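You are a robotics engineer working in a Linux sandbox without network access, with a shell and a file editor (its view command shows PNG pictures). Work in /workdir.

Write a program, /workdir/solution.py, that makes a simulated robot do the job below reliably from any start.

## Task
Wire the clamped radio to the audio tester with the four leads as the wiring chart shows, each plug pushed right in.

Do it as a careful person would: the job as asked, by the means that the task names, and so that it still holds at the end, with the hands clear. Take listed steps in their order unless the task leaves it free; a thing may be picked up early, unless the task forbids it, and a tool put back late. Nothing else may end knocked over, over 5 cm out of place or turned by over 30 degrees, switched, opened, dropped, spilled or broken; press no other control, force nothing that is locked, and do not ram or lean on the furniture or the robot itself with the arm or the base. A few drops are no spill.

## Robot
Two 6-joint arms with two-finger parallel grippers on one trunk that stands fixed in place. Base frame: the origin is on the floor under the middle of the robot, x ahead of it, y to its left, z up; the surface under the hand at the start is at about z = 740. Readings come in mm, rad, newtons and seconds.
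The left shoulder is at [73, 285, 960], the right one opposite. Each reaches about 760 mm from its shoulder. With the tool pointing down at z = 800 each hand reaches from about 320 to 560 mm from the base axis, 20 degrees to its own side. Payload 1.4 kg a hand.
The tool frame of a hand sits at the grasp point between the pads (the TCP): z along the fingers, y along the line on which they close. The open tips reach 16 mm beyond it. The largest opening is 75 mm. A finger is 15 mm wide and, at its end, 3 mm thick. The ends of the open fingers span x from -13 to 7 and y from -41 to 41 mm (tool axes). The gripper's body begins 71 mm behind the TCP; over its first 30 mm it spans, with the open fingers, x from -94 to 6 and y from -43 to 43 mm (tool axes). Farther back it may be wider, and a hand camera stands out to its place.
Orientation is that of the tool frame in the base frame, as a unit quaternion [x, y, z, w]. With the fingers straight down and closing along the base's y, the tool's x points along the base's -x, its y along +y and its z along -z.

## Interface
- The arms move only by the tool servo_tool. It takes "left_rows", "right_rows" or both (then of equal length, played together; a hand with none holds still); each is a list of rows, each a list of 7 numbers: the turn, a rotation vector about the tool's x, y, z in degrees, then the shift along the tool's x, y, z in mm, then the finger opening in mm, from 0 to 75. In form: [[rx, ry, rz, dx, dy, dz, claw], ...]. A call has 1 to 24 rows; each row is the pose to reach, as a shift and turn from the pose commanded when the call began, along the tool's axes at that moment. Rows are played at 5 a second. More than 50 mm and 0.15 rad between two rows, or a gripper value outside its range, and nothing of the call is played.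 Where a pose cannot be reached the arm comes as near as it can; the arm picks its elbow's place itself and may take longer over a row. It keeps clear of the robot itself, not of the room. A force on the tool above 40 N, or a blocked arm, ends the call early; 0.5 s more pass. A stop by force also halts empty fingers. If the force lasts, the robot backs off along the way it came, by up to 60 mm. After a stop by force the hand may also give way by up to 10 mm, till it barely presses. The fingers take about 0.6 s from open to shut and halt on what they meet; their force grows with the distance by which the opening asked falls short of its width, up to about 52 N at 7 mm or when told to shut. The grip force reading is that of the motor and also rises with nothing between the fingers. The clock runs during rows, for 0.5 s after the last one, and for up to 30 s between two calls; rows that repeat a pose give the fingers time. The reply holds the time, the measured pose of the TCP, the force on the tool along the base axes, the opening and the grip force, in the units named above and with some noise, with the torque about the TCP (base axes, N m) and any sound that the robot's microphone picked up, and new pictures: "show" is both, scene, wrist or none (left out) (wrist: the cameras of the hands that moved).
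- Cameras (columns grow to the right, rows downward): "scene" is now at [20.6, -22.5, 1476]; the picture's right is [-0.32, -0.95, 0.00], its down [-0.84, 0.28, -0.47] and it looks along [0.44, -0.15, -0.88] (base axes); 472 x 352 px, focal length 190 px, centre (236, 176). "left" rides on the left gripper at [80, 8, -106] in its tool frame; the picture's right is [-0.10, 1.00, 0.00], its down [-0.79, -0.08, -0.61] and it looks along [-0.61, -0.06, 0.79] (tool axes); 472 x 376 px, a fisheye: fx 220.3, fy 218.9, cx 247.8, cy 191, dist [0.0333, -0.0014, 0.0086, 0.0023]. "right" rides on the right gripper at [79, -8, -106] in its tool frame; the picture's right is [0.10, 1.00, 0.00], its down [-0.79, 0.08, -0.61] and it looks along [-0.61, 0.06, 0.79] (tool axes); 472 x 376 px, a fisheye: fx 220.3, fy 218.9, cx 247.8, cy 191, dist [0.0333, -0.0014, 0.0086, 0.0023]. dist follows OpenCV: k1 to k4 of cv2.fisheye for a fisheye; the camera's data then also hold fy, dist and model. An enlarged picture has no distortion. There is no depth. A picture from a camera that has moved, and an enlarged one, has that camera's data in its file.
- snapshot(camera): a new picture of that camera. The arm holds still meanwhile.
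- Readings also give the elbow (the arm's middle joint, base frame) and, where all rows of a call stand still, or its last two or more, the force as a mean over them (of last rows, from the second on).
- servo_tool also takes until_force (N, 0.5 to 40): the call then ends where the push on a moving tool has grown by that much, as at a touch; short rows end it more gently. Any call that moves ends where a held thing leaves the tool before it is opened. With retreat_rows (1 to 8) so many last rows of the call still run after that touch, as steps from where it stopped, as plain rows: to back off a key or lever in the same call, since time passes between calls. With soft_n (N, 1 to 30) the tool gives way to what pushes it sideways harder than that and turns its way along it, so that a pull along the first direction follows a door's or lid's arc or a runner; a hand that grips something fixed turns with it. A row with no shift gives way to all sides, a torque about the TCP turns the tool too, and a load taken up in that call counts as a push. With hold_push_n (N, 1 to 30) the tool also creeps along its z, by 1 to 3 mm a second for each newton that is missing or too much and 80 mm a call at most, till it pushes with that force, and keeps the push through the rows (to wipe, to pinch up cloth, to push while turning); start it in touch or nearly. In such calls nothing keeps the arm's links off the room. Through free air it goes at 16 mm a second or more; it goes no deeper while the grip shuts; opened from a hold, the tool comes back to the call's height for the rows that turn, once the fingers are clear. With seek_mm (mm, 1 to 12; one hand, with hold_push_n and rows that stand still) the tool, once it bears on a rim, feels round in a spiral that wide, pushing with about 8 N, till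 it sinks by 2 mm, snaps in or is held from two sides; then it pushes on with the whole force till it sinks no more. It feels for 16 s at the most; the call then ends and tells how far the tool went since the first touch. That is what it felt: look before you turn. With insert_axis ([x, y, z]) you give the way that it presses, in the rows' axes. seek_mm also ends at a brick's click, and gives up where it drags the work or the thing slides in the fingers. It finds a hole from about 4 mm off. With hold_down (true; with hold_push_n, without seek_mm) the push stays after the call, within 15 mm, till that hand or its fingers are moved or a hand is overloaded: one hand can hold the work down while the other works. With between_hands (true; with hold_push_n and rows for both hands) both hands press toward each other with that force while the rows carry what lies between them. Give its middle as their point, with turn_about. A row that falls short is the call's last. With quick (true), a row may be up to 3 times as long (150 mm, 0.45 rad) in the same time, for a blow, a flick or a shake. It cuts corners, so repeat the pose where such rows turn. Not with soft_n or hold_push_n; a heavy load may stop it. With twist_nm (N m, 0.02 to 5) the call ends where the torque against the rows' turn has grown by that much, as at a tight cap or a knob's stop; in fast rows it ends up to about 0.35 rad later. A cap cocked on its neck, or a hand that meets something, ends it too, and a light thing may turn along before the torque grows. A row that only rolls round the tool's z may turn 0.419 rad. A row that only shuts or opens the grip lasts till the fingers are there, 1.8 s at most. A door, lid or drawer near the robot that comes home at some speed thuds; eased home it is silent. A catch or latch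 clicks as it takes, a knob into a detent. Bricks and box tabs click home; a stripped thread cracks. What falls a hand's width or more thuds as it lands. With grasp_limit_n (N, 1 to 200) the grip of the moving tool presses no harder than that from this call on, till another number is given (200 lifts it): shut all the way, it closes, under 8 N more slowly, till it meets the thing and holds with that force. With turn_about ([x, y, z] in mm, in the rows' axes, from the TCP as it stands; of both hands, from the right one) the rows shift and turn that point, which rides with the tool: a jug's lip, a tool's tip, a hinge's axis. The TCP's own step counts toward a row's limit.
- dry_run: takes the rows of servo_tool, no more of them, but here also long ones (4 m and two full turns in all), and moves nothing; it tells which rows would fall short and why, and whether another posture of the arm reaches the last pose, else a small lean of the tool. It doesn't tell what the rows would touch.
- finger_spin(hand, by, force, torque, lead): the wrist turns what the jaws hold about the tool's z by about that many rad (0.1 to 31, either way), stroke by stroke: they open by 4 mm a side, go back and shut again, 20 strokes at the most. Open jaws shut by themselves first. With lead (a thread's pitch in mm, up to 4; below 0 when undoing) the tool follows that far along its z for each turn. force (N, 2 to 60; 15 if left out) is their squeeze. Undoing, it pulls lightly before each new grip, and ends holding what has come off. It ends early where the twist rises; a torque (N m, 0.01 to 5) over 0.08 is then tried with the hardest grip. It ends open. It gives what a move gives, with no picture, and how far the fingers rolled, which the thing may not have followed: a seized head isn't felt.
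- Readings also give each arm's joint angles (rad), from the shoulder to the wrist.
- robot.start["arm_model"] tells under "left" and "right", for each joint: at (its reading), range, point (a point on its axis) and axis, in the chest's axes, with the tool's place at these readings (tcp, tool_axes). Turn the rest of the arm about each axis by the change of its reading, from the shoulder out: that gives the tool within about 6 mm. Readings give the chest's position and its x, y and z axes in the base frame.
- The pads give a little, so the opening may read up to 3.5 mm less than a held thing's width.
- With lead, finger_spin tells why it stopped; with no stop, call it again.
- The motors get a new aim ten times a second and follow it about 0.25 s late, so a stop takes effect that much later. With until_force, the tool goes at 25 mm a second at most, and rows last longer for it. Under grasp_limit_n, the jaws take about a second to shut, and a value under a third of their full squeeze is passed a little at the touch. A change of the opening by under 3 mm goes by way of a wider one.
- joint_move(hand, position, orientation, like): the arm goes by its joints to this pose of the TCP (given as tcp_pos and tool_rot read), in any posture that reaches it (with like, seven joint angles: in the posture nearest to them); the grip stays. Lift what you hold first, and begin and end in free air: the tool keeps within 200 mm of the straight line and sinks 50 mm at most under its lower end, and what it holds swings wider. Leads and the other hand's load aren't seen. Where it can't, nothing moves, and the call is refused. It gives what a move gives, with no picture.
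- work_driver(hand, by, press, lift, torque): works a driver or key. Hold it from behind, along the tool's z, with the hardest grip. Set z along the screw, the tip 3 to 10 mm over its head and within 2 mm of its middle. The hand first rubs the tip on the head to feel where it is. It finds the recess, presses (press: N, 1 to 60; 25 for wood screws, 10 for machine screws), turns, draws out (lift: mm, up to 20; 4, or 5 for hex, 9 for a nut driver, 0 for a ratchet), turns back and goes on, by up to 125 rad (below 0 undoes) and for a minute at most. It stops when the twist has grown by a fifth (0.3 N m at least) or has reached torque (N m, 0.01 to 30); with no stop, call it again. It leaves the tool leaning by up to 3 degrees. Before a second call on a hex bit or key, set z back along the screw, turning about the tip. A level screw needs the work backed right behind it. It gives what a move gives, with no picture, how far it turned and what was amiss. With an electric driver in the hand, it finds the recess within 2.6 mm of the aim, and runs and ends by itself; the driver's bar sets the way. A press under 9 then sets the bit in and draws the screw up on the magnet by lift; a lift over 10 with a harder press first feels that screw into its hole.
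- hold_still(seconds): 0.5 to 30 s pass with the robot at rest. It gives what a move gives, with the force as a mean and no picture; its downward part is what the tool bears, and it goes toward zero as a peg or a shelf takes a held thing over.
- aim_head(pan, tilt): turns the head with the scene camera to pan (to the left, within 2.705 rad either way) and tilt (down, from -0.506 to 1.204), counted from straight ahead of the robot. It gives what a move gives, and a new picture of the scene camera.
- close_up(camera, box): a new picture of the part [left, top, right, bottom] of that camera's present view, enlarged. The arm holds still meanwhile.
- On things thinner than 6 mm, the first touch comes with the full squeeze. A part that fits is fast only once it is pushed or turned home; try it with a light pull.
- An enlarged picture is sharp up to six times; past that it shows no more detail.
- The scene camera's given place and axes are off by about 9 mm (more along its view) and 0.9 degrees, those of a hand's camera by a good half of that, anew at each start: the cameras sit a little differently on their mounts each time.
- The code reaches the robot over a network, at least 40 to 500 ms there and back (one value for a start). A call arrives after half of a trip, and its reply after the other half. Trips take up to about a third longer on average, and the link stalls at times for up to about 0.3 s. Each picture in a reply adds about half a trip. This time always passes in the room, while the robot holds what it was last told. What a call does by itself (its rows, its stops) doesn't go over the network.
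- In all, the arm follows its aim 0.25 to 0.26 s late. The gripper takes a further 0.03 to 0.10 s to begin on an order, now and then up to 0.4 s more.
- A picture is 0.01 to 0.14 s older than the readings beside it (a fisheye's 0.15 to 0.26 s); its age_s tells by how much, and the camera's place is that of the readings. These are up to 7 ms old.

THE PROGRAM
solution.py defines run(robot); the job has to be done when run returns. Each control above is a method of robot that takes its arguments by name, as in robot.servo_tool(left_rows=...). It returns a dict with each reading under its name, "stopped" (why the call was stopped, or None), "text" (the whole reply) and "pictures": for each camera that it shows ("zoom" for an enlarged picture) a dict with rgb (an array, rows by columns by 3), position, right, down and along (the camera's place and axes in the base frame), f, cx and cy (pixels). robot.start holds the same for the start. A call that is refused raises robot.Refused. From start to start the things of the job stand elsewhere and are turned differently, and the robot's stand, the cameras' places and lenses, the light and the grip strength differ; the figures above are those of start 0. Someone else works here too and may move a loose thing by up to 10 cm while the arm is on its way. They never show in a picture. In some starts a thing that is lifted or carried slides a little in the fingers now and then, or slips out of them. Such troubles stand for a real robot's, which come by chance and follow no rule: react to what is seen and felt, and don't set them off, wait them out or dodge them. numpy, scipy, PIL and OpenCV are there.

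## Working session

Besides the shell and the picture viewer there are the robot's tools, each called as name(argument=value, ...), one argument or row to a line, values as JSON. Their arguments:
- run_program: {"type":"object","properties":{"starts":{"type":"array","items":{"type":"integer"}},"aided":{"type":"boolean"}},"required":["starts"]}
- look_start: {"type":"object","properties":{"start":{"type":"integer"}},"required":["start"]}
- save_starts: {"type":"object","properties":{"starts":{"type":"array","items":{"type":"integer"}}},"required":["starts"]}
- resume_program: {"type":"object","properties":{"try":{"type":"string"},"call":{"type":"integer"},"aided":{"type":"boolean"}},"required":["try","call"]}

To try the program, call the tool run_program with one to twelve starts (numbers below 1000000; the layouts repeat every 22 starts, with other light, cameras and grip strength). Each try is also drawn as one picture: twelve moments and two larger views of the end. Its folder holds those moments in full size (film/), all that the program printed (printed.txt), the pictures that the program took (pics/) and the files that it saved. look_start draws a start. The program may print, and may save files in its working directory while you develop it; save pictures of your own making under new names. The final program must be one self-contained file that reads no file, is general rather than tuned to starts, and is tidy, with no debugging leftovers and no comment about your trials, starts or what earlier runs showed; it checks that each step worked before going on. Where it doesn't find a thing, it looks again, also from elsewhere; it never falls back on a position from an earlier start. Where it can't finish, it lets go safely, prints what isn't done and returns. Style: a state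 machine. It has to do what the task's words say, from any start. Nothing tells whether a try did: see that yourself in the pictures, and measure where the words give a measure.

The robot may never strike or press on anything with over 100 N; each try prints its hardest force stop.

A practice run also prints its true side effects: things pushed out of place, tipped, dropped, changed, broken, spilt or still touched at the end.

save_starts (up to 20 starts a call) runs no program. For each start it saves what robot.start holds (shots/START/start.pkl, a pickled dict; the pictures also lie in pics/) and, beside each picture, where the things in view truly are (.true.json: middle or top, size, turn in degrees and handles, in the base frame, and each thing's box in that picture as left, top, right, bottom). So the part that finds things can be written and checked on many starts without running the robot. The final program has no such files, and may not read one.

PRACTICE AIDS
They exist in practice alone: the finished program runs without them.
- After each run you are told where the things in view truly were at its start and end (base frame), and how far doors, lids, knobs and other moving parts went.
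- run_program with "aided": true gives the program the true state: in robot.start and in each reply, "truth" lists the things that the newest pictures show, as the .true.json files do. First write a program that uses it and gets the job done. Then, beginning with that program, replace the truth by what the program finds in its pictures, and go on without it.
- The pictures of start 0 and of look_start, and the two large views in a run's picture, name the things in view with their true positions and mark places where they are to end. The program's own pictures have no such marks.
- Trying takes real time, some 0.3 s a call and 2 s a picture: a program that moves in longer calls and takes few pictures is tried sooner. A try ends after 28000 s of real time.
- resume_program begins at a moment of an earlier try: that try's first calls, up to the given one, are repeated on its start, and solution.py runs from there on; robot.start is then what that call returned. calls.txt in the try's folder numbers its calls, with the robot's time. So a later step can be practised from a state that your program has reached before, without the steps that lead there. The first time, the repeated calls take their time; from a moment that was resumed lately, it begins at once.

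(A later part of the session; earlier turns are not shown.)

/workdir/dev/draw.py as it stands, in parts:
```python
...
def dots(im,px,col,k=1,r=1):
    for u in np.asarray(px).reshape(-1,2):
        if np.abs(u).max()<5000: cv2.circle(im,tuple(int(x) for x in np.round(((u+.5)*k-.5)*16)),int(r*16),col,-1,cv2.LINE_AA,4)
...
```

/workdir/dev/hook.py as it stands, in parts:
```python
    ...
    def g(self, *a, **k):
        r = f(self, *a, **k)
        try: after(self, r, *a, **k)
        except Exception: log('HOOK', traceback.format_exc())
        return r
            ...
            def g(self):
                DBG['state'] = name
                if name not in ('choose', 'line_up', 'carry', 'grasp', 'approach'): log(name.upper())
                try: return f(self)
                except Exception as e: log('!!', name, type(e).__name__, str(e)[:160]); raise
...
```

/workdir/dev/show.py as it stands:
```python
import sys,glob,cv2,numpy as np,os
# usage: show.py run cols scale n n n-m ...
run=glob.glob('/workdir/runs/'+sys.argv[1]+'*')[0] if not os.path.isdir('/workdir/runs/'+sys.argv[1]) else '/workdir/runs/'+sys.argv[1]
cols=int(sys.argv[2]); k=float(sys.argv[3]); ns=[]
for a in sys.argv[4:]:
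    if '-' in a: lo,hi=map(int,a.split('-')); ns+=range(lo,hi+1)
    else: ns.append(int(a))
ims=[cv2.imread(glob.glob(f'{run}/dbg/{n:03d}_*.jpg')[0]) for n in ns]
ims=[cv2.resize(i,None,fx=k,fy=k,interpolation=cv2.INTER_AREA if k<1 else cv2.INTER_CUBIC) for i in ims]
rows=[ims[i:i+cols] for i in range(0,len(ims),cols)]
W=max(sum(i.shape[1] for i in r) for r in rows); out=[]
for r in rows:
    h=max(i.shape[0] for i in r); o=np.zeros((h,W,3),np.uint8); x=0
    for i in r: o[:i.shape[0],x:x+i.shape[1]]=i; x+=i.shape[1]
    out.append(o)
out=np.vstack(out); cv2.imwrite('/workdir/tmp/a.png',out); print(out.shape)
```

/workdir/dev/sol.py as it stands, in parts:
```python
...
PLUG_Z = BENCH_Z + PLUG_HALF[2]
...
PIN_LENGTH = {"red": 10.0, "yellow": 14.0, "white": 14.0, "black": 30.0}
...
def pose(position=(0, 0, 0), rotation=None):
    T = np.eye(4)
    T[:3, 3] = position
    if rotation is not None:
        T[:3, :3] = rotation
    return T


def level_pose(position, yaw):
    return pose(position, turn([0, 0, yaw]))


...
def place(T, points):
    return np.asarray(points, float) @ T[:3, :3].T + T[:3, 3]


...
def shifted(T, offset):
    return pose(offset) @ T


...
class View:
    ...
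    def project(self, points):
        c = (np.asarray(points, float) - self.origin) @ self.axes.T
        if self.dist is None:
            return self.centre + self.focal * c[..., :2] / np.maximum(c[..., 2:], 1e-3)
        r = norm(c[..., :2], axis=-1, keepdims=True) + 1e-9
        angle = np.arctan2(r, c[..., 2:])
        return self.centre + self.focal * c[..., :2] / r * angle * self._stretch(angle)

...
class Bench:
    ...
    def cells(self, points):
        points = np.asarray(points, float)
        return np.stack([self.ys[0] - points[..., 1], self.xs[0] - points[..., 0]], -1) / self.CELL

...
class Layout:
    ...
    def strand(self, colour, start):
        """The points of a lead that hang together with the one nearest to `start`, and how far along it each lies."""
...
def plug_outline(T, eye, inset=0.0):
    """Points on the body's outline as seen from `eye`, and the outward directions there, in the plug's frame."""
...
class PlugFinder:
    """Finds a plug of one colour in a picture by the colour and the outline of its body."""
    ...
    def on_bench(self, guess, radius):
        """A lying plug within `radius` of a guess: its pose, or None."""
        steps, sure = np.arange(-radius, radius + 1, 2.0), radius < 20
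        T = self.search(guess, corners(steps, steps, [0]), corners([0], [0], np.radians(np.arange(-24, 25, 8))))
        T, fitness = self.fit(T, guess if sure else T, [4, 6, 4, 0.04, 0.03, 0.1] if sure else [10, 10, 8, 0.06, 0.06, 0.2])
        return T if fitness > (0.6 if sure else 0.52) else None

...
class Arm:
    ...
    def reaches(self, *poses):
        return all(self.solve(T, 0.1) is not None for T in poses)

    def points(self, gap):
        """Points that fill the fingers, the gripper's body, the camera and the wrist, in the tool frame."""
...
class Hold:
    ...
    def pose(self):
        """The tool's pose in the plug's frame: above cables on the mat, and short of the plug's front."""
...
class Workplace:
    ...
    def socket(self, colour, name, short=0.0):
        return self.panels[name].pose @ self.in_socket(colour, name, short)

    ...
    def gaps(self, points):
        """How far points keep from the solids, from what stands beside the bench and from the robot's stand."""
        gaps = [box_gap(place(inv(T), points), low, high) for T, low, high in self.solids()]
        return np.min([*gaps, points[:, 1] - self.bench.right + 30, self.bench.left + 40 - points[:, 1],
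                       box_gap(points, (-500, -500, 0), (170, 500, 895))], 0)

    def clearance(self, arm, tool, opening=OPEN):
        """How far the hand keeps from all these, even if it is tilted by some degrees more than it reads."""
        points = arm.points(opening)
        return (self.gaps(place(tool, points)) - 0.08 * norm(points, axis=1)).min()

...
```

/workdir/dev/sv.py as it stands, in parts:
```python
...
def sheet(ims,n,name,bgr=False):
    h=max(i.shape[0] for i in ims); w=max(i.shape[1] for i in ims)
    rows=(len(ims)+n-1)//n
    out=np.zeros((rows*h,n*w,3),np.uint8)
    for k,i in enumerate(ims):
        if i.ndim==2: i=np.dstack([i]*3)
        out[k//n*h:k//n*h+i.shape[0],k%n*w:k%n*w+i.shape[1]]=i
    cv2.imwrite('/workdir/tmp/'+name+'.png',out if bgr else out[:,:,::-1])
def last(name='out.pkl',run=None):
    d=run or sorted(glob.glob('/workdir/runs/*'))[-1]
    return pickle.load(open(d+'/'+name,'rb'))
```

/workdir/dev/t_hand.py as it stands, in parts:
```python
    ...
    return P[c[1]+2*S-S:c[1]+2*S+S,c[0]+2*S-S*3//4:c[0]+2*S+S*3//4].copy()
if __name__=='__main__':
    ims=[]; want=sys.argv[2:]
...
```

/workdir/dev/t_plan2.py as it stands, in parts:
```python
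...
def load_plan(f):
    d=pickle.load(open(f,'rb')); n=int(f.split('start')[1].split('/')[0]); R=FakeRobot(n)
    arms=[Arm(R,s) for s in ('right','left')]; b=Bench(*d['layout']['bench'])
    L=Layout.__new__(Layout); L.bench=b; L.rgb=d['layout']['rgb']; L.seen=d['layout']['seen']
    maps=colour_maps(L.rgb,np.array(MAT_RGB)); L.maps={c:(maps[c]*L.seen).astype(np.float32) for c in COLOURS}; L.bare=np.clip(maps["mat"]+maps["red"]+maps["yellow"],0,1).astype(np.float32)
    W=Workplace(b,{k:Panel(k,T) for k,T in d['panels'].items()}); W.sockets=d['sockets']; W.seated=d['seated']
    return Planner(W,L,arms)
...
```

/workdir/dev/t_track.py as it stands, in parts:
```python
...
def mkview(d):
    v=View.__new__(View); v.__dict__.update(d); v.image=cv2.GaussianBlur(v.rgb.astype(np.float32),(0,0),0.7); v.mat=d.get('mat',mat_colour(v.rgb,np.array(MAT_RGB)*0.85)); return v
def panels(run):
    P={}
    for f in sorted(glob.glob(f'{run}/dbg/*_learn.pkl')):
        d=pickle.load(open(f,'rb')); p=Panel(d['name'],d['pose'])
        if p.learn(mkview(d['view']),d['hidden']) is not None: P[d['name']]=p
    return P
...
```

View /workdir/tmp/a.png

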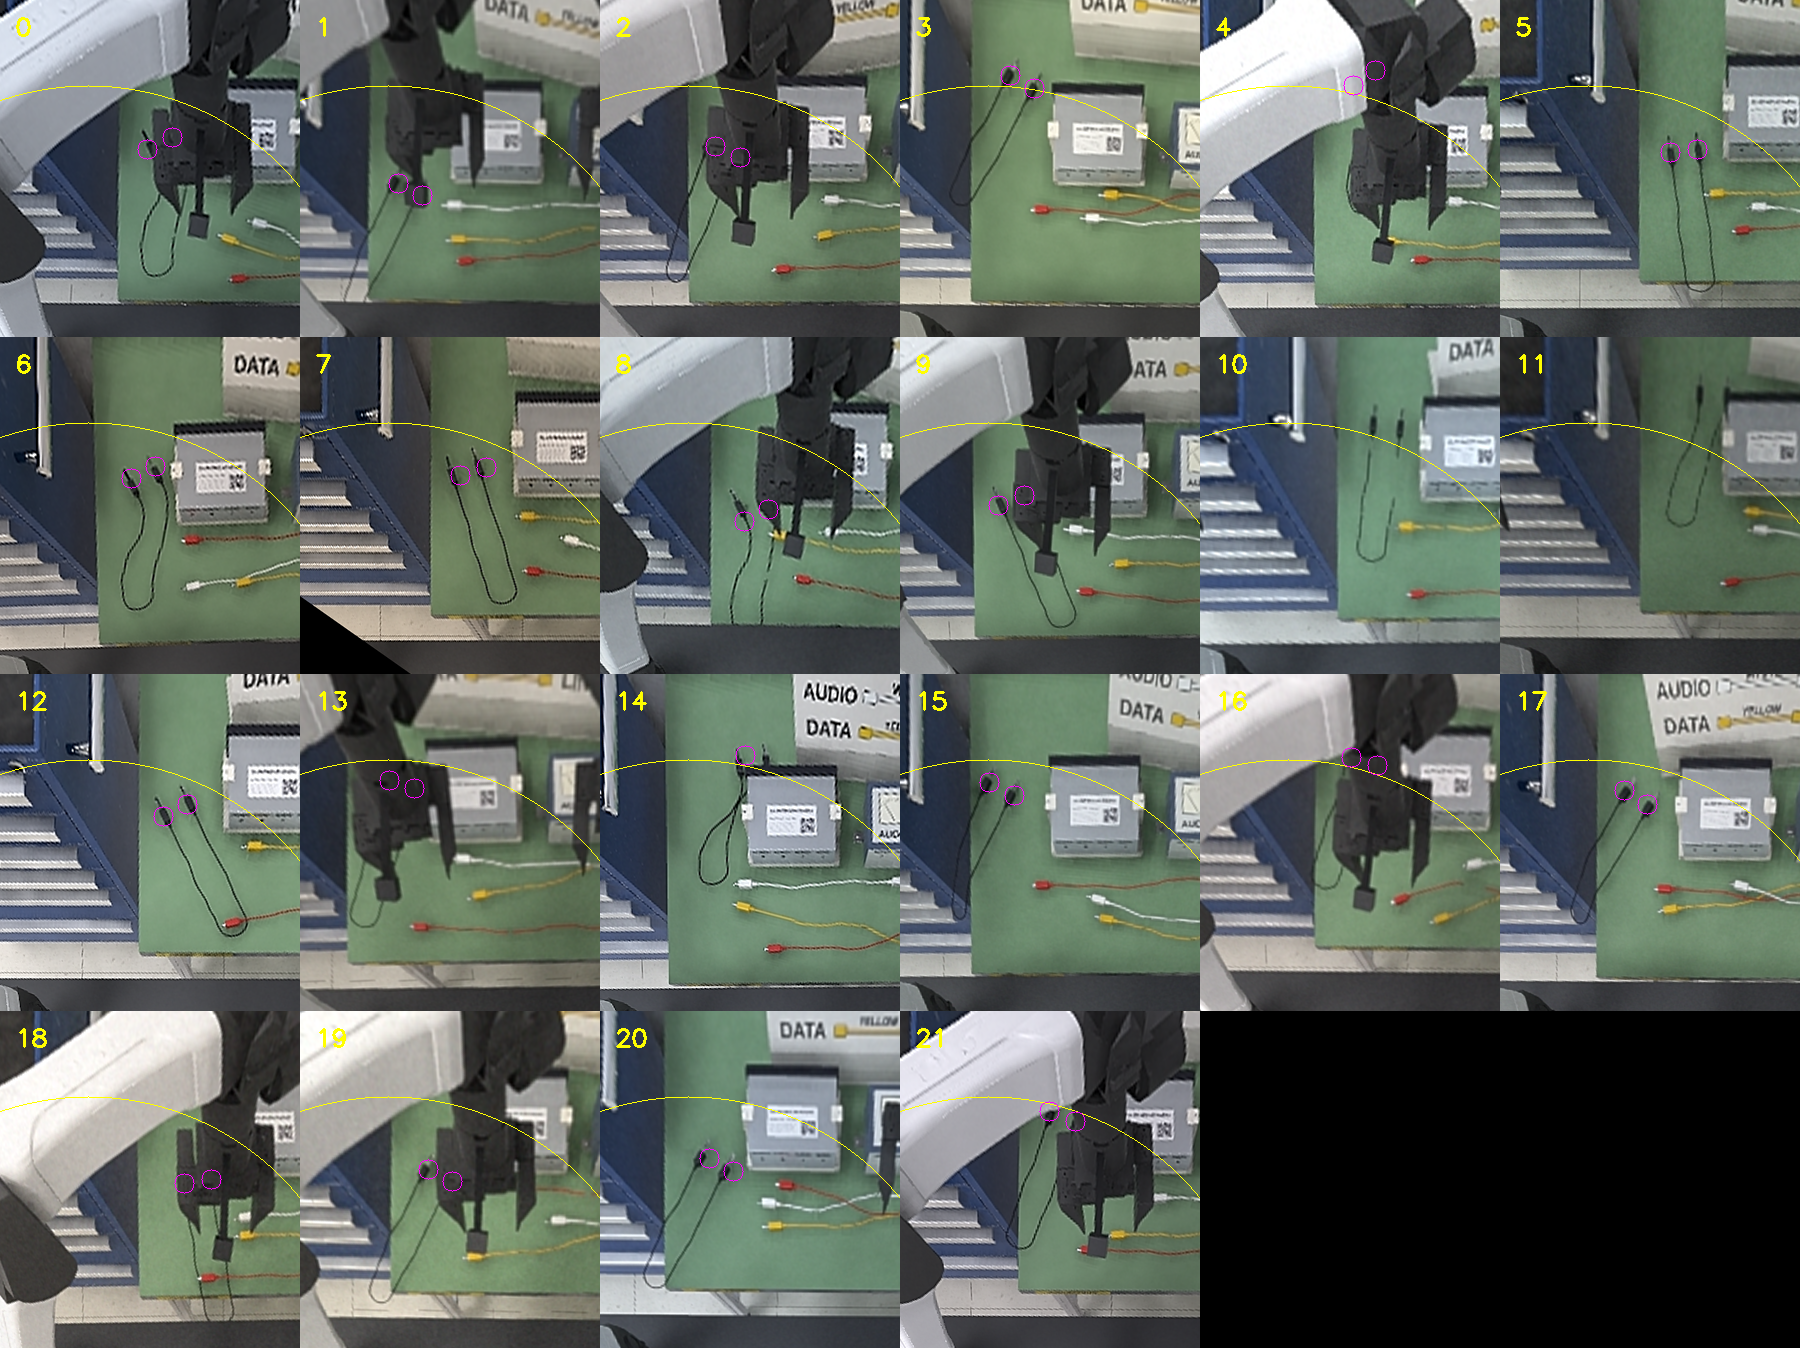

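```bash
cd /workdir; python3 dev/show.py 019_start47 4 0.8 85 89 91 95 97 115 131 149 && cp tmp/a.png tmp/b.png; python3 dev/show.py 019_start36 2 1.5 79 5; grep -n "" runs/019_start47/log.txt | sed -n '/391.4/,/426.6/p;/644.2 /,/699.4/p' | cut -c1-170
```

```text
(684, 1920, 3)
(640, 1764, 3)
136: 391.4 [85] JOB black left -> tester RELAY cost 22.3 lean 40 roll -7 spot [ 287.  -251.5] -74 at [656. 197.] -24 true 666 185 747 yaw -29 tilt 90
137: 402.4   [86] bench  q 0.91 0.93 at [665.1 185.4 753.2] -32 rel [ 11.9 -11.8 -60.9   1.   -4.9  -8.4]  true 666 185 747 yaw -29 tilt 90
138: 404.4   [87] bench  q 0.85 0.72 at [663.1 185.3 753.7] -31 rel [ -1.6  -0.4 -16.5   1.   -5.8   0.4]  true 666 185 747 yaw -29 tilt 90
139: 405.9   [88] bench NONE q 0.64 0.52 at [659.1 185.7 754.5] -41 rel [-2.4 -1.2  0.2  1.2 -5.6 -9.3]  true 666 185 747 yaw -29 tilt 90
140: 409.3   shut 14.6 11.7
141: 412.4   gap 13.9
142: 412.4 RELAY
143: 415.3   stopped in row 12 (left hand): the arm was blocked; the commanded pose is n
144: 415.3 !! relay Interrupted stopped in row 12 (left hand): the arm was blocked; the commanded pose is now the measured one
145: 415.3 RECOVER
146: 418.9   stopped in row 2 (left hand): the force on the tool changed by as much as w
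147: 426.6 [89] JOB tug black left [482.2 230.6] by [-150.    0.]
212: 644.2 [131] JOB black left -> radio cost 28.3 lean 20 roll -21 at [534.5 197. ] 24 true 546 193 747 yaw 25 tilt 90
213: 654.0   [132] bench  q 0.53 0.82 at [543.3 184.9 749.9] 22 rel [  0.8 -16.  -63.5  -3.   -2.1  -1.9]  true 546 193 747 yaw 25 tilt 90
214: 656.1   [133] bench NONE q 0.59 0.55 at [540.8 185.2 751.1] 22 rel [ -0.3  -0.1 -15.   -3.1  -3.6   0.7]  true 546 193 747 yaw 25 tilt 90
215: 657.6   [134] bench NONE q 0.51 0.56 at [542.2 185.4 749.6] 23 rel [-3.1  1.4 -4.7 -2.6 -2.7  1.1]  true 546 192 747 yaw 26 tilt 90
216: 659.0   [135] bench NONE q 0.49 0.58 at [544.2 185.4 748.3] 24 rel [-1.1  0.7 -6.1 -3.2 -2.6  1.5]  true 546 192 747 yaw 26 tilt 90
217: 660.3   [136] bench NONE q 0.48 0.57 at [543.1 185.1 748.7] 24 rel [-2.1  1.2 -5.2 -3.1 -3.1  1.5]  true 546 192 747 yaw 26 tilt 90
218: 661.6   [137] bench NONE q 0.52 0.60 at [543.4 184.9 748.4] 23 rel [-1.9  1.2 -5.5 -3.6 -3.4  0.9]  true 546 192 747 yaw 26 tilt 90
219: 663.0   [138] bench NONE q 0.55 0.58 at [541.1 185.  749.7] 21 rel [-4.3  1.9 -4.  -3.3 -3.2 -0.6]  true 546 192 747 yaw 26 tilt 90
220: 664.2   [139] bench  q 0.57 0.68 at [547.1 185.2 746.2] 22 rel [ 1.4 -0.4 -7.4 -4.9 -2.9 -0.6]  true 546 192 747 yaw 26 tilt 90
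221: 664.2 !! grasp Interrupted the fingers do not get down to the plug
222: 664.2 RECOVER
223: 670.2 [140] JOB black left -> radio cost 29.1 lean 20 roll -21 at [534.5 195.5] 24 true 546 192 747 yaw 26 tilt 90
224: 680.5   [141] bench  q 0.55 0.94 at [561.9 185.1 733.4] 22 rel [ 15.8 -21.7 -80.   -4.1  -1.9  -2.1]  true 546 192 747 yaw 26 tilt 90
225: 680.5   replanned (array([ 10., -14.]), True)
226: 683.6   [142] bench  q 0.70 0.87 at [549.1 179.3 739.6] 18 rel [ -9.3  -2.2 -14.7   0.9  -4.   -4.5]  true 548 185 747 yaw 20 tilt 90
227: 685.2   [143] bench  q 0.64 0.88 at [552.6 178.7 739.6] 18 rel [  1.6  -0.5 -12.5   1.6  -3.3   0.1]  true 548 185 747 yaw 20 tilt 90
228: 686.7   [144] bench  q 0.66 0.89 at [551.9 178.  738.7] 17 rel [ -4.4   0.8 -10.7   1.4  -3.5  -0.9]  true 549 183 747 yaw 19 tilt 90
229: 688.1   [145] bench  q 0.66 0.85 at [551.6 176.7 737.5] 17 rel [ -4.1   0.5 -11.2   0.5  -4.4  -0.1]  true 549 183 747 yaw 19 tilt 90
230: 689.4   [146] bench  q 0.66 0.85 at [548.9 176.6 739.2] 17 rel [-6.8  0.8 -9.  -1.4 -5.1  0.5]  true 549 183 747 yaw 19 tilt 90
231: 691.1   [147] bench  q 0.61 0.86 at [550.1 176.  740.9] 17 rel [-5.3  0.7 -9.8 -1.3 -5.4  0.1]  true 549 183 747 yaw 19 tilt 90
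232: 692.8   [148] bench  q 0.71 0.90 at [547.2 176.2 741.4] 18 rel [-7.9  1.3 -7.4 -3.4 -6.3  0.4]  true 549 183 747 yaw 19 tilt 90
233: 692.8 !! grasp Interrupted the fingers do not get down to the plug
234: 692.8 RECOVER
235: 699.4 [149] JOB None 
```

View /workdir/tmp/b.png

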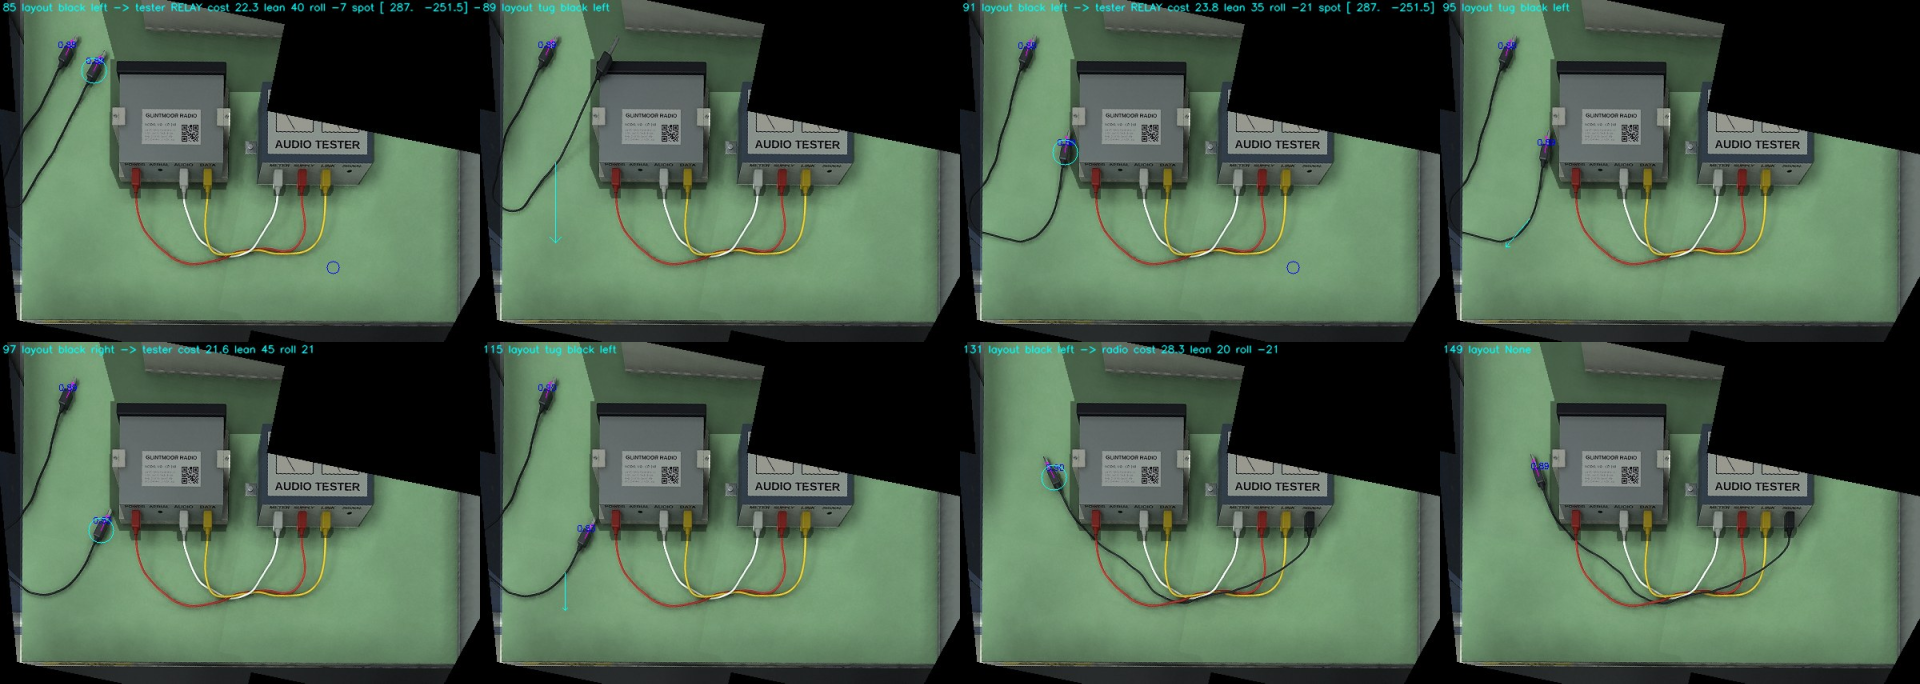

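View /workdir/tmp/a.png

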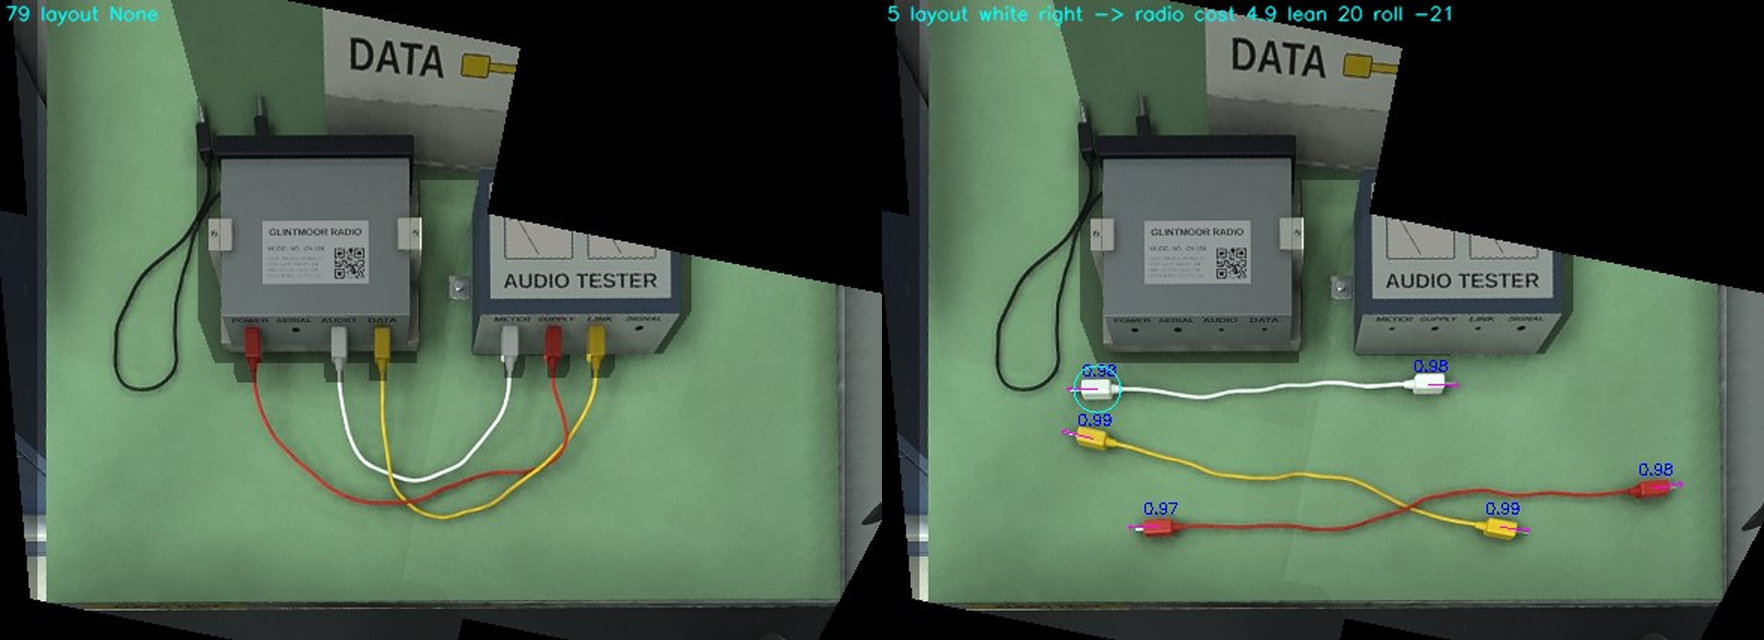

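```bash
cd /workdir; python3 dev/show.py 019_start47 4 0.9 132 139 142 148 98 105 107 114; cat > tmp/q.py <<'E'
import sys; sys.path.insert(0,'/workdir/dev')
from t_plan2 import *
run='/workdir/runs/019_start47'
P=load_plan(f'{run}/dbg/131_layout.pkl'); W=P.work
print({k:p.pose[:3,3] for k,p in W.panels.items()})
for n in (139,148,105,114):
    d=pickle.load(open(glob.glob(f'{run}/dbg/{n:03d}_*.pkl')[0],'rb')); arm=P.arms[1 if n>120 else 0]
    pts=arm.points(27); Q=place(d['tool'],pts); g=W.gaps(Q); k=g.argmin()
    print(n,'tool',d['tool'][:3,3],'gap',g[k].round(1),'pt',pts[k],Q[k],'lowest',Q[:,2].min().round(1), 'plug', None if d['T'] is None else d['T'][:3,3])
plug=level_pose([546,193,PLUG_Z],np.radians(25))
for h in P.HOLDS:
    t=plug@h.pose; c=W.clearance(P.arms[1],t)
    if c>-3: print(np.degrees([h.lean,h.roll]),h.backward,round(c,1),P.arms[1].reaches(t),P.arms[1].reaches(shifted(t,[0,0,80])))
E
python3 tmp/q.py
```

```text
(850, 1700, 3)
{'radio': array([443.17,  49.8 , 786.  ]), 'tester': array([ 448.6 , -206.84,  786.  ])}
139 tool [534.13 185.97 766.7 ] gap 11.1 pt [  7.   -35.08 -45.5 ] [520.02 160.67 816.81] lowest 744.5 plug [547.13 185.21 746.16]
148 tool [552.15 179.91 762.2 ] gap 3.2 pt [  7.   -35.08 -45.5 ] [543.91 153.27 812.92] lowest 741.6 plug [547.24 176.17 741.38]
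105 tool [432.67 187.33 782.11] gap 0.7 pt [-31.95 -27.7  -25.  ] [439.15 146.79 809.09] lowest 758.4 plug None
114 tool [417.89 177.02 765.41] gap 14.7 pt [-41.69 -27.7  -25.  ] [410.11 134.17 800.54] lowest 742.6 plug [436.65 175.16 744.89]
[10. -7.] False 4.6 True True
[0. 0.] False 0.9 False False
[ 20. -21.] False -0.5 True True
[ 10. -14.] False 9.2 True True
[ 0. -7.] False 9.7 True False
[ 10. -21.] False 10.7 True True
[  0. -14.] False 17.7 True True
[  0. -21.] False -0.3 True True
[10. -7.] True -2.8 False False
[ 10. -14.] True 4.0 False False
[ 10. -21.] True 11.1 False False
[  0. -21.] True -0.9 False False
```

View /workdir/tmp/a.png

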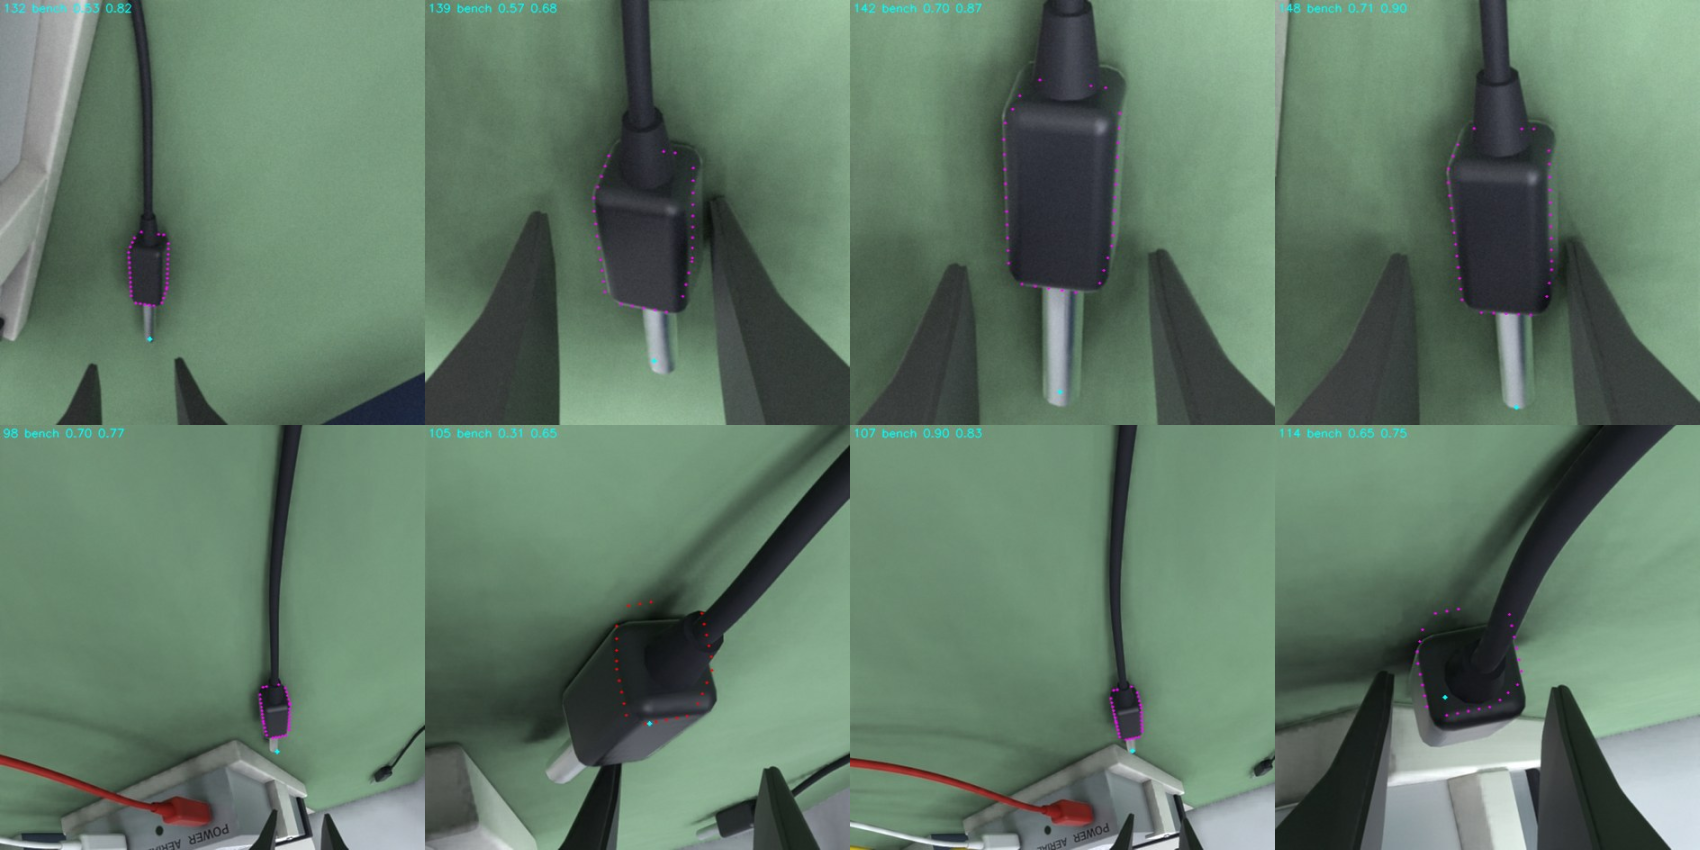

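```bash
cd /workdir; cat dev/t_bench.py; cat dev/draw.py | head -40; cat dev/sv.py; python3 - <<'E'
import glob,pickle
from collections import Counter
c=Counter()
for f in glob.glob('/workdir/runs/01[6-9]*/dbg/*_bench.pkl'):
    d=pickle.load(open(f,'rb')); c[f.split('/')[3],d['colour'],d['args'][0]>20]+=1
print([(k,v) for k,v in sorted(c.items()) if k[1]=='black'])
E
```

```text
import sys; sys.path.insert(0,'/workdir/dev')
from t_hand import *
ims=[]; want=sys.argv[2:]; Q={}
for run in sorted(glob.glob('/workdir/runs/'+sys.argv[1]+'*')):
  for f in sorted(glob.glob(f'{run}/dbg/*_bench.pkl')):
    n=int(os.path.basename(f)[:3]); tag=run.split('start')[1]+':'+str(n)
    if want and str(n) not in want and tag not in want: continue
    d=pickle.load(open(f,'rb')); v=mkview(d['view']); F=PlugFinder(v,d['colour']); T=F.on_bench(d['guess'],*d['args'])
    cab=T is not None and F.has_cable(T); Q.setdefault((d['colour'],d['args'][0]),[]).append(F.quality)
    dd=None if T is None or d['T'] is None else six(inv(d['T'])@T)
    if want or T is None or d['T'] is None or not cab or np.abs(dd[:3]).max()>5:
        print(tag,d['colour'],d['args'],np.round(F.quality,2),cab,dd,d['T'] is not None)
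        im=crop(v,T,d['colour'],1.2 if d['args'][0]<20 else 2.5,190,[(d['guess'],(0,255,0))]); cv2.putText(im,tag,(3,15),0,.5,(0,255,255),1); ims.append(im)
for k in sorted(Q): print(k,len(Q[k]),'mean',np.mean(Q[k],0).round(2),'min',np.min(np.mean(Q[k],1)).round(2))
if ims: sheet(ims[:20],5,'a')
import sys; sys.path.insert(0,'/workdir/dev')
from sol import *
import sol
np.set_printoptions(precision=2, suppress=True, linewidth=200)
def dots(im,px,col,k=1,r=1):
    for u in np.asarray(px).reshape(-1,2):
        if np.abs(u).max()<5000: cv2.circle(im,tuple(int(x) for x in np.round(((u+.5)*k-.5)*16)),int(r*16),col,-1,cv2.LINE_AA,4)
def big(v,k=1): return cv2.resize(v.rgb,None,fx=k,fy=k,interpolation=cv2.INTER_CUBIC)
def draw_plug(im,v,T,colour,k=1,col=(255,0,255)):
    p,_=plug_outline(T,v.origin); dots(im,v.project(place(T,p[::2])),col,k,.9)
    dots(im,v.project(place(T,[[15+PIN_LENGTH[colour],0,0]])),(0,255,255),k,2)
def draw_panel(im,v,P,T,k=1):
    dots(im,v.project(place(T,P.rim)),(255,0,255),k,.9); dots(im,v.project(place(T,SOCKETS)),(255,128,0),k,1.6)
def draw_mask(im,m,k=1):
    cs,_=cv2.findContours(cv2.resize(m,None,fx=k,fy=k,interpolation=cv2.INTER_NEAREST),cv2.RETR_LIST,cv2.CHAIN_APPROX_NONE); cv2.drawContours(im,cs,-1,(0,160,255),1)
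def six(T): return np.r_[T[:3,3],np.degrees(turn_of(T[:3,:3]))]
def tool_of(r,side): return pose(r[side+'_tcp_pos'],Rotation.from_quat(r[side+'_tool_rot']).as_matrix())
import sys; sys.path.insert(0,'/workdir/dev')
from base import *
import glob
def survey(s):
    return pickle.load(open(glob.glob(f'/workdir/runs/00[78]_start{s}/out.pkl')[0],'rb'))
def sheet(ims,n,name,bgr=False):
    h=max(i.shape[0] for i in ims); w=max(i.shape[1] for i in ims)
    rows=(len(ims)+n-1)//n
    out=np.zeros((rows*h,n*w,3),np.uint8)
    for k,i in enumerate(ims):
        if i.ndim==2: i=np.dstack([i]*3)
        out[k//n*h:k//n*h+i.shape[0],k%n*w:k%n*w+i.shape[1]]=i
    cv2.imwrite('/workdir/tmp/'+name+'.png',out if bgr else out[:,:,::-1])
def last(name='out.pkl',run=None):
    d=run or sorted(glob.glob('/workdir/runs/*'))[-1]
    return pickle.load(open(d+'/'+name,'rb'))
[(('017_start1', 'black', False), 18), (('017_start1', 'black', True), 7), (('018_start23', 'black', False), 11), (('018_start23', 'black', True), 3), (('018_start25', 'black', False), 17), (('018_start25', 'black', True), 4), (('018_start29', 'black', False), 14), (('018_start29', 'black', True), 5), (('018_start34', 'black', True), 1), (('019_start45', 'black', False), 7), (('019_start45', 'black', True), 2), (('019_start47', 'black', False), 56), (('019_start47', 'black', True), 15), (('019_start56', 'black', False), 31), (('019_start56', 'black', True), 11)]
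```

```bash
cd /workdir; cat > dev/t_black.py <<'E'
import sys; sys.path.insert(0,'/workdir/dev')
from t_hand import *
from multiprocessing import Pool
import sol
def items(colour='black',kind='bench',near=True,pat='01[6-9]*'):
    out=[]
    for f in sorted(glob.glob(f'/workdir/runs/{pat}/dbg/*_{kind}.pkl')):
        d=pickle.load(open(f,'rb'))
        if d['colour']!=colour or kind=='bench' and (d['args'][0]<20)!=near: continue
        d['tag']=f.split('/')[3][1:3]+'/'+f.split('start')[1].split('/')[0]+':'+str(int(os.path.basename(f)[:3])); out.append(d)
    return out
def one(d):
    v=mkview(d['view']); F=PlugFinder(v,d['colour']); last=[]
    fit=F.fit
    def rec(*a,**k):
        r=fit(*a,**k); last.append(r); return r
    F.fit=rec
    T=F.on_bench(d['guess'],*d['args']); X=last[-1][0]
    k=0.75 if d['args'][0]<20 else 2.2
    im=big(v,k); p=F.outline(X)[0] if hasattr(F,'outline') else plug_outline(X,v.origin)[0]
    dots(im,v.project(place(X,p)),(255,0,255) if T is not None else (255,0,0),k,.7); dots(im,v.project(place(X,[[15+PIN_LENGTH[d['colour']],0,0]])),(0,255,255),k,1.5)
    c=(v.project(place(X,[8,0,0]))*k).astype(int); c=np.clip(c,0,im.shape[0]); S=130; P=np.pad(im,((S*2,S*2),(S*2,S*2),(0,0)))
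    im=P[c[1]+S:c[1]+3*S,c[0]+2*S-90:c[0]+2*S+90].copy(); cv2.putText(im,d['tag']+' %.2f'%last[-1][1],(3,12),0,.42,(0,255,255),1)
    return im,last[-1][1],T is not None
if __name__=='__main__':
    D=items(sys.argv[1],near=sys.argv[2]=='near',pat=os.environ.get('PAT','01[6-9]*')); sel=sys.argv[3:]
    if len(sel)==1 and '::' in sel[0]: a,b=sel[0].split('::'); D=D[int(a)::int(b)]
    elif sel: D=[d for d in D if d['tag'] in sel]
    with Pool(2) as p: R=p.map(one,D)
    print(len(D),'none',sum(not r[2] for r in R),'fitness',np.percentile([r[1] for r in R],[0,10,50]).round(2))
    sheet([r[0] for r in R][:50],10,'a')
E
python3 dev/t_black.py black near 0::3
```

```text
52 none 2 fitness [0.55 0.68 0.83]
```

View /workdir/tmp/a.png

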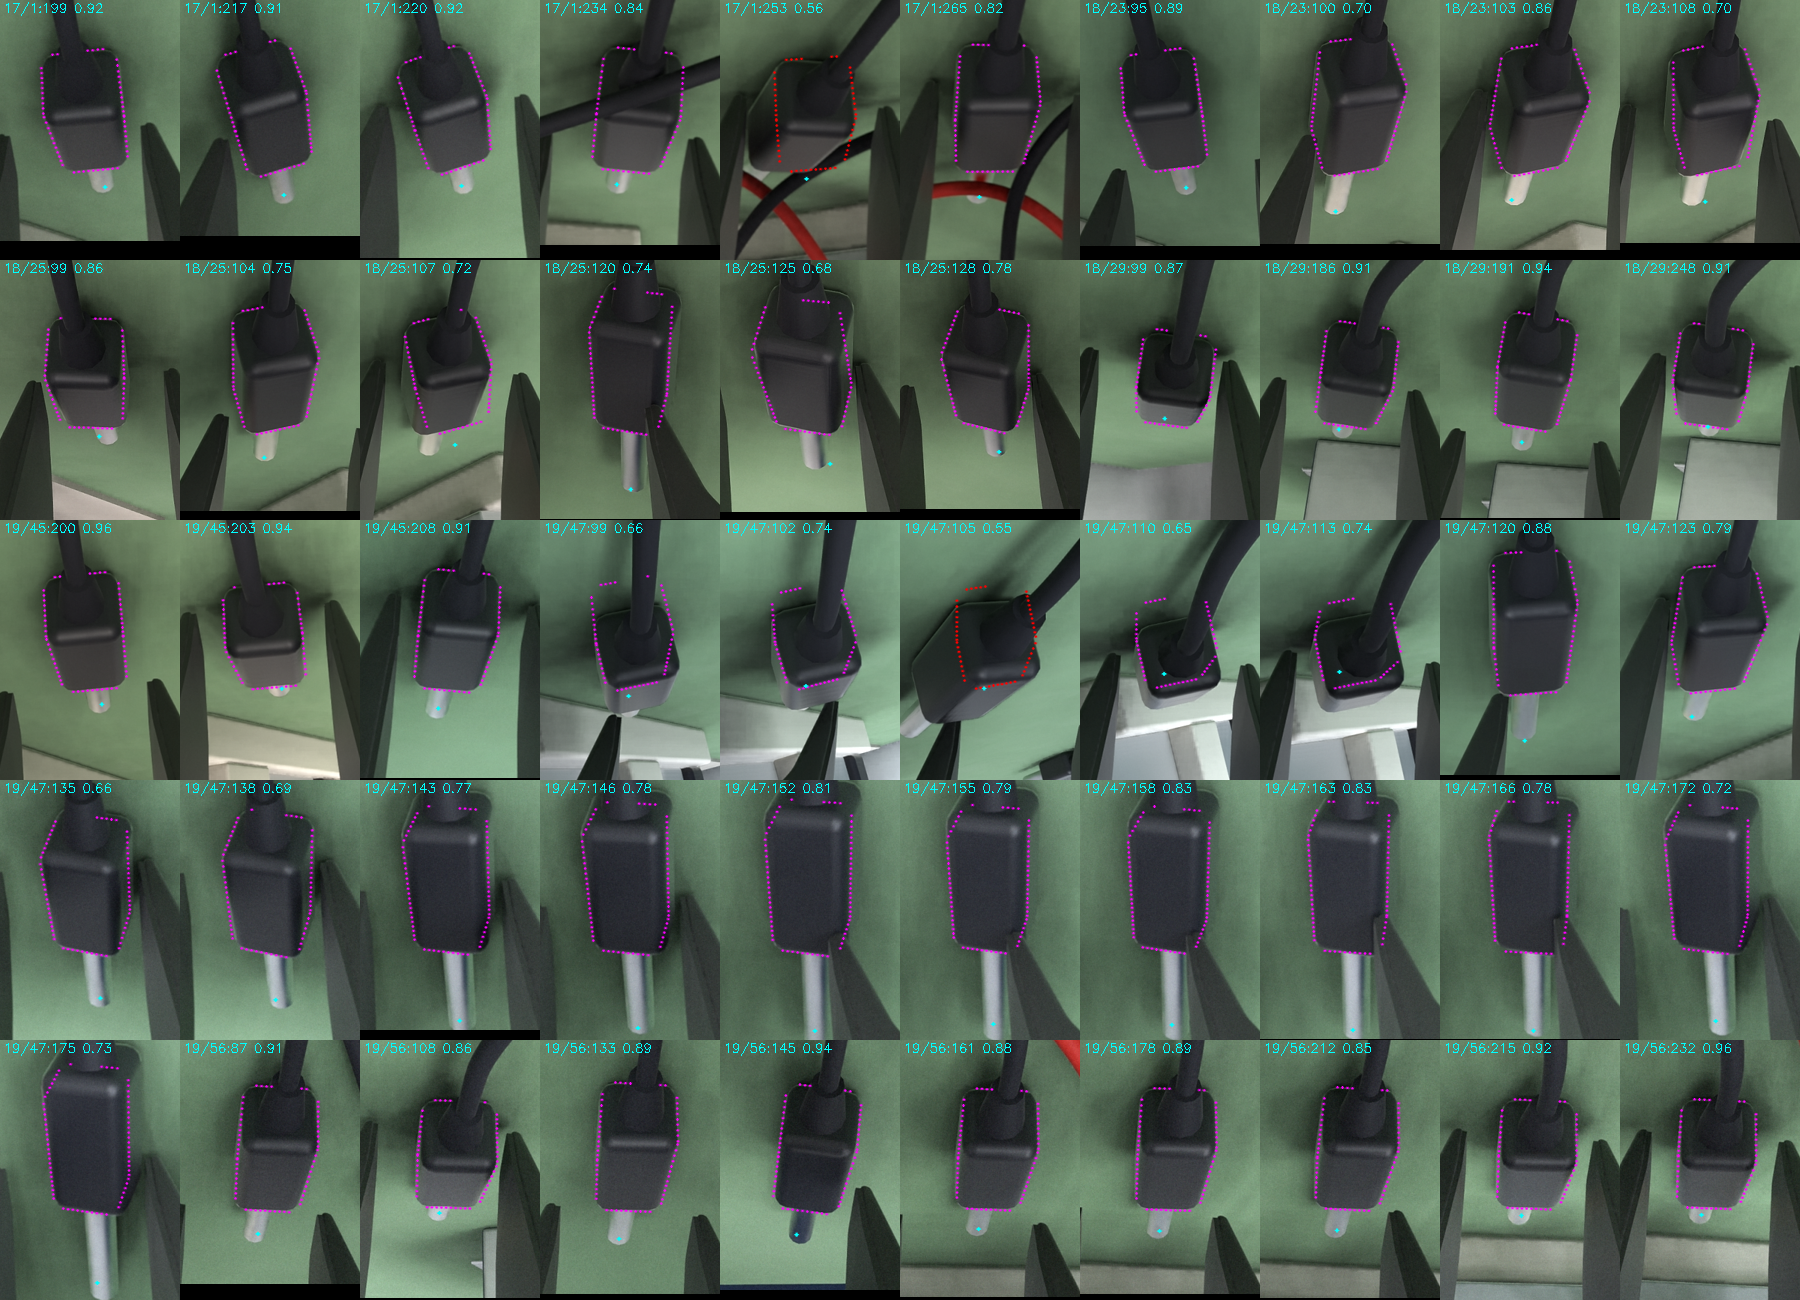

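```bash
cd /workdir; python3 dev/show.py 019_start45 4 0.75 198 204 217 255; python3 - <<'E'
import cv2,glob,numpy as np
a=cv2.imread('/workdir/tmp/a.png')
fs=sorted(glob.glob('/workdir/runs/019_start45/film/*'))
print(fs)
ims=[cv2.imread(f) for f in fs[5:9]]
ims=[cv2.resize(i,(a.shape[1]//4,int(i.shape[0]*a.shape[1]/4/i.shape[1]))) for i in ims]
b=np.hstack(ims); cv2.imwrite('/workdir/tmp/a.png',np.vstack([a[:,:b.shape[1]],b]))
E
```

```text
(320, 1808, 3)
['/workdir/runs/019_start45/film/00_0s.png', '/workdir/runs/019_start45/film/01_40s.png', '/workdir/runs/019_start45/film/02_81s.png', '/workdir/runs/019_start45/film/03_117s.png', '/workdir/runs/019_start45/film/04_169s.png', '/workdir/runs/019_start45/film/05_244s.png', '/workdir/runs/019_start45/film/06_339s.png', '/workdir/runs/019_start45/film/07_468s.png', '/workdir/runs/019_start45/film/08_647s.png', '/workdir/runs/019_start45/film/09_761s.png', '/workdir/runs/019_start45/film/10_893s.png', '/workdir/runs/019_start45/film/11_1022s.png']
```

View /workdir/tmp/a.png

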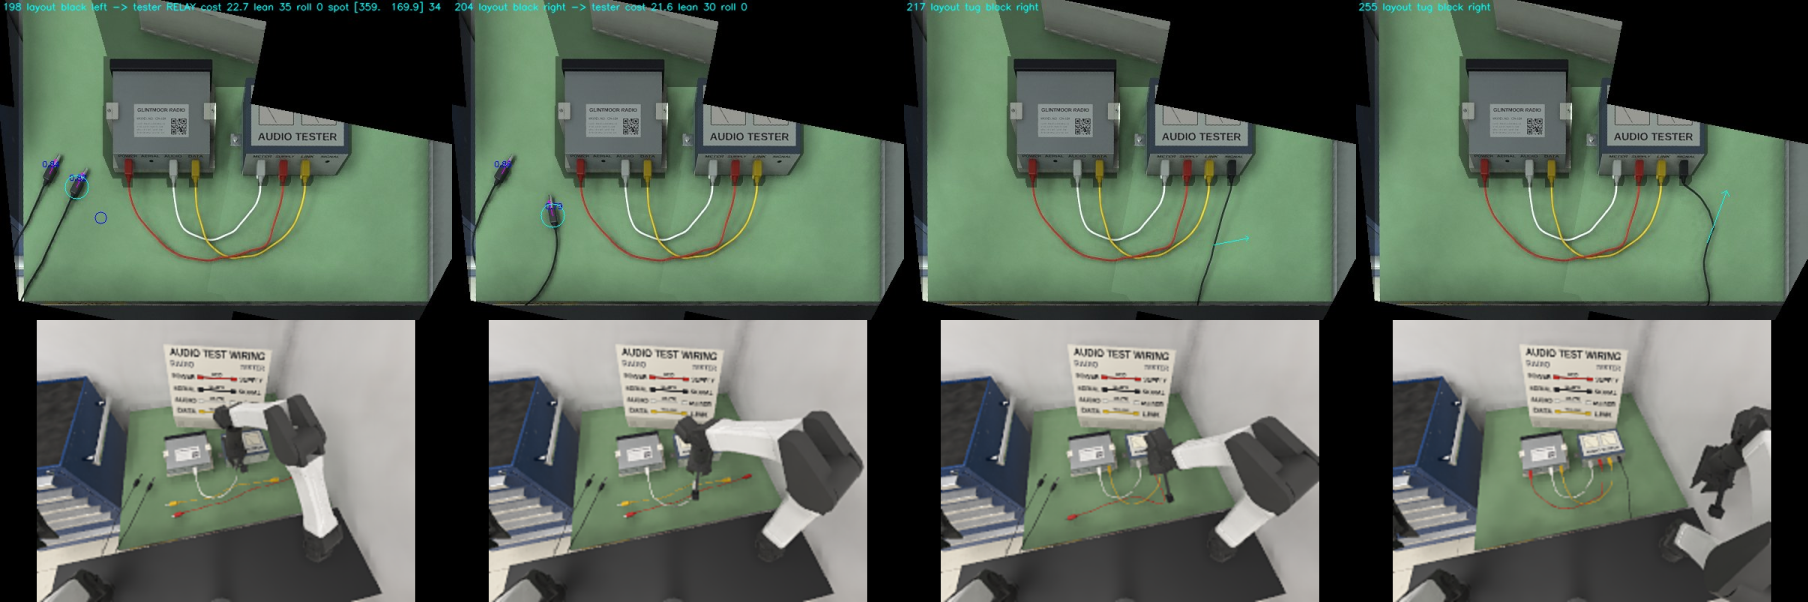

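```bash
cd /workdir; cat > tmp/q.py <<'E'
import sys; sys.path.insert(0,'/workdir/dev')
from t_plan2 import *
run='/workdir/runs/019_start36'
P=load_plan(f'{run}/dbg/079_layout.pkl'); W=P.work
print({k:p.pose[:3,3] for k,p in W.panels.items()}, P.loose['black'], vars(W.bench)['left'],W.bench.front)
points, along = P.layout.strand('black', W.socket('black', "radio", 150)[:3, 3]); print(len(points),along.max(),points[along.argmax()],points[along.argmin()])
im=np.hstack([P.layout.rgb,np.dstack([P.layout.maps['black']*255]*3).astype(np.uint8)])
for p in P.layout.bench.cells(points).astype(int): im[p[1],p[0]]=(255,0,255)
cv2.imwrite('/workdir/tmp/a.png',im[:,:,::-1])
E
python3 tmp/q.py
```

```text
{'radio': array([443.98,  49.01, 786.  ]), 'tester': array([ 448.27, -205.8 ,  786.  ])} [] 323.2994631230866 197.1474594980665
115 132.0 [195.65 -61.2  747.5 ] [195.65  69.3  747.5 ]
```

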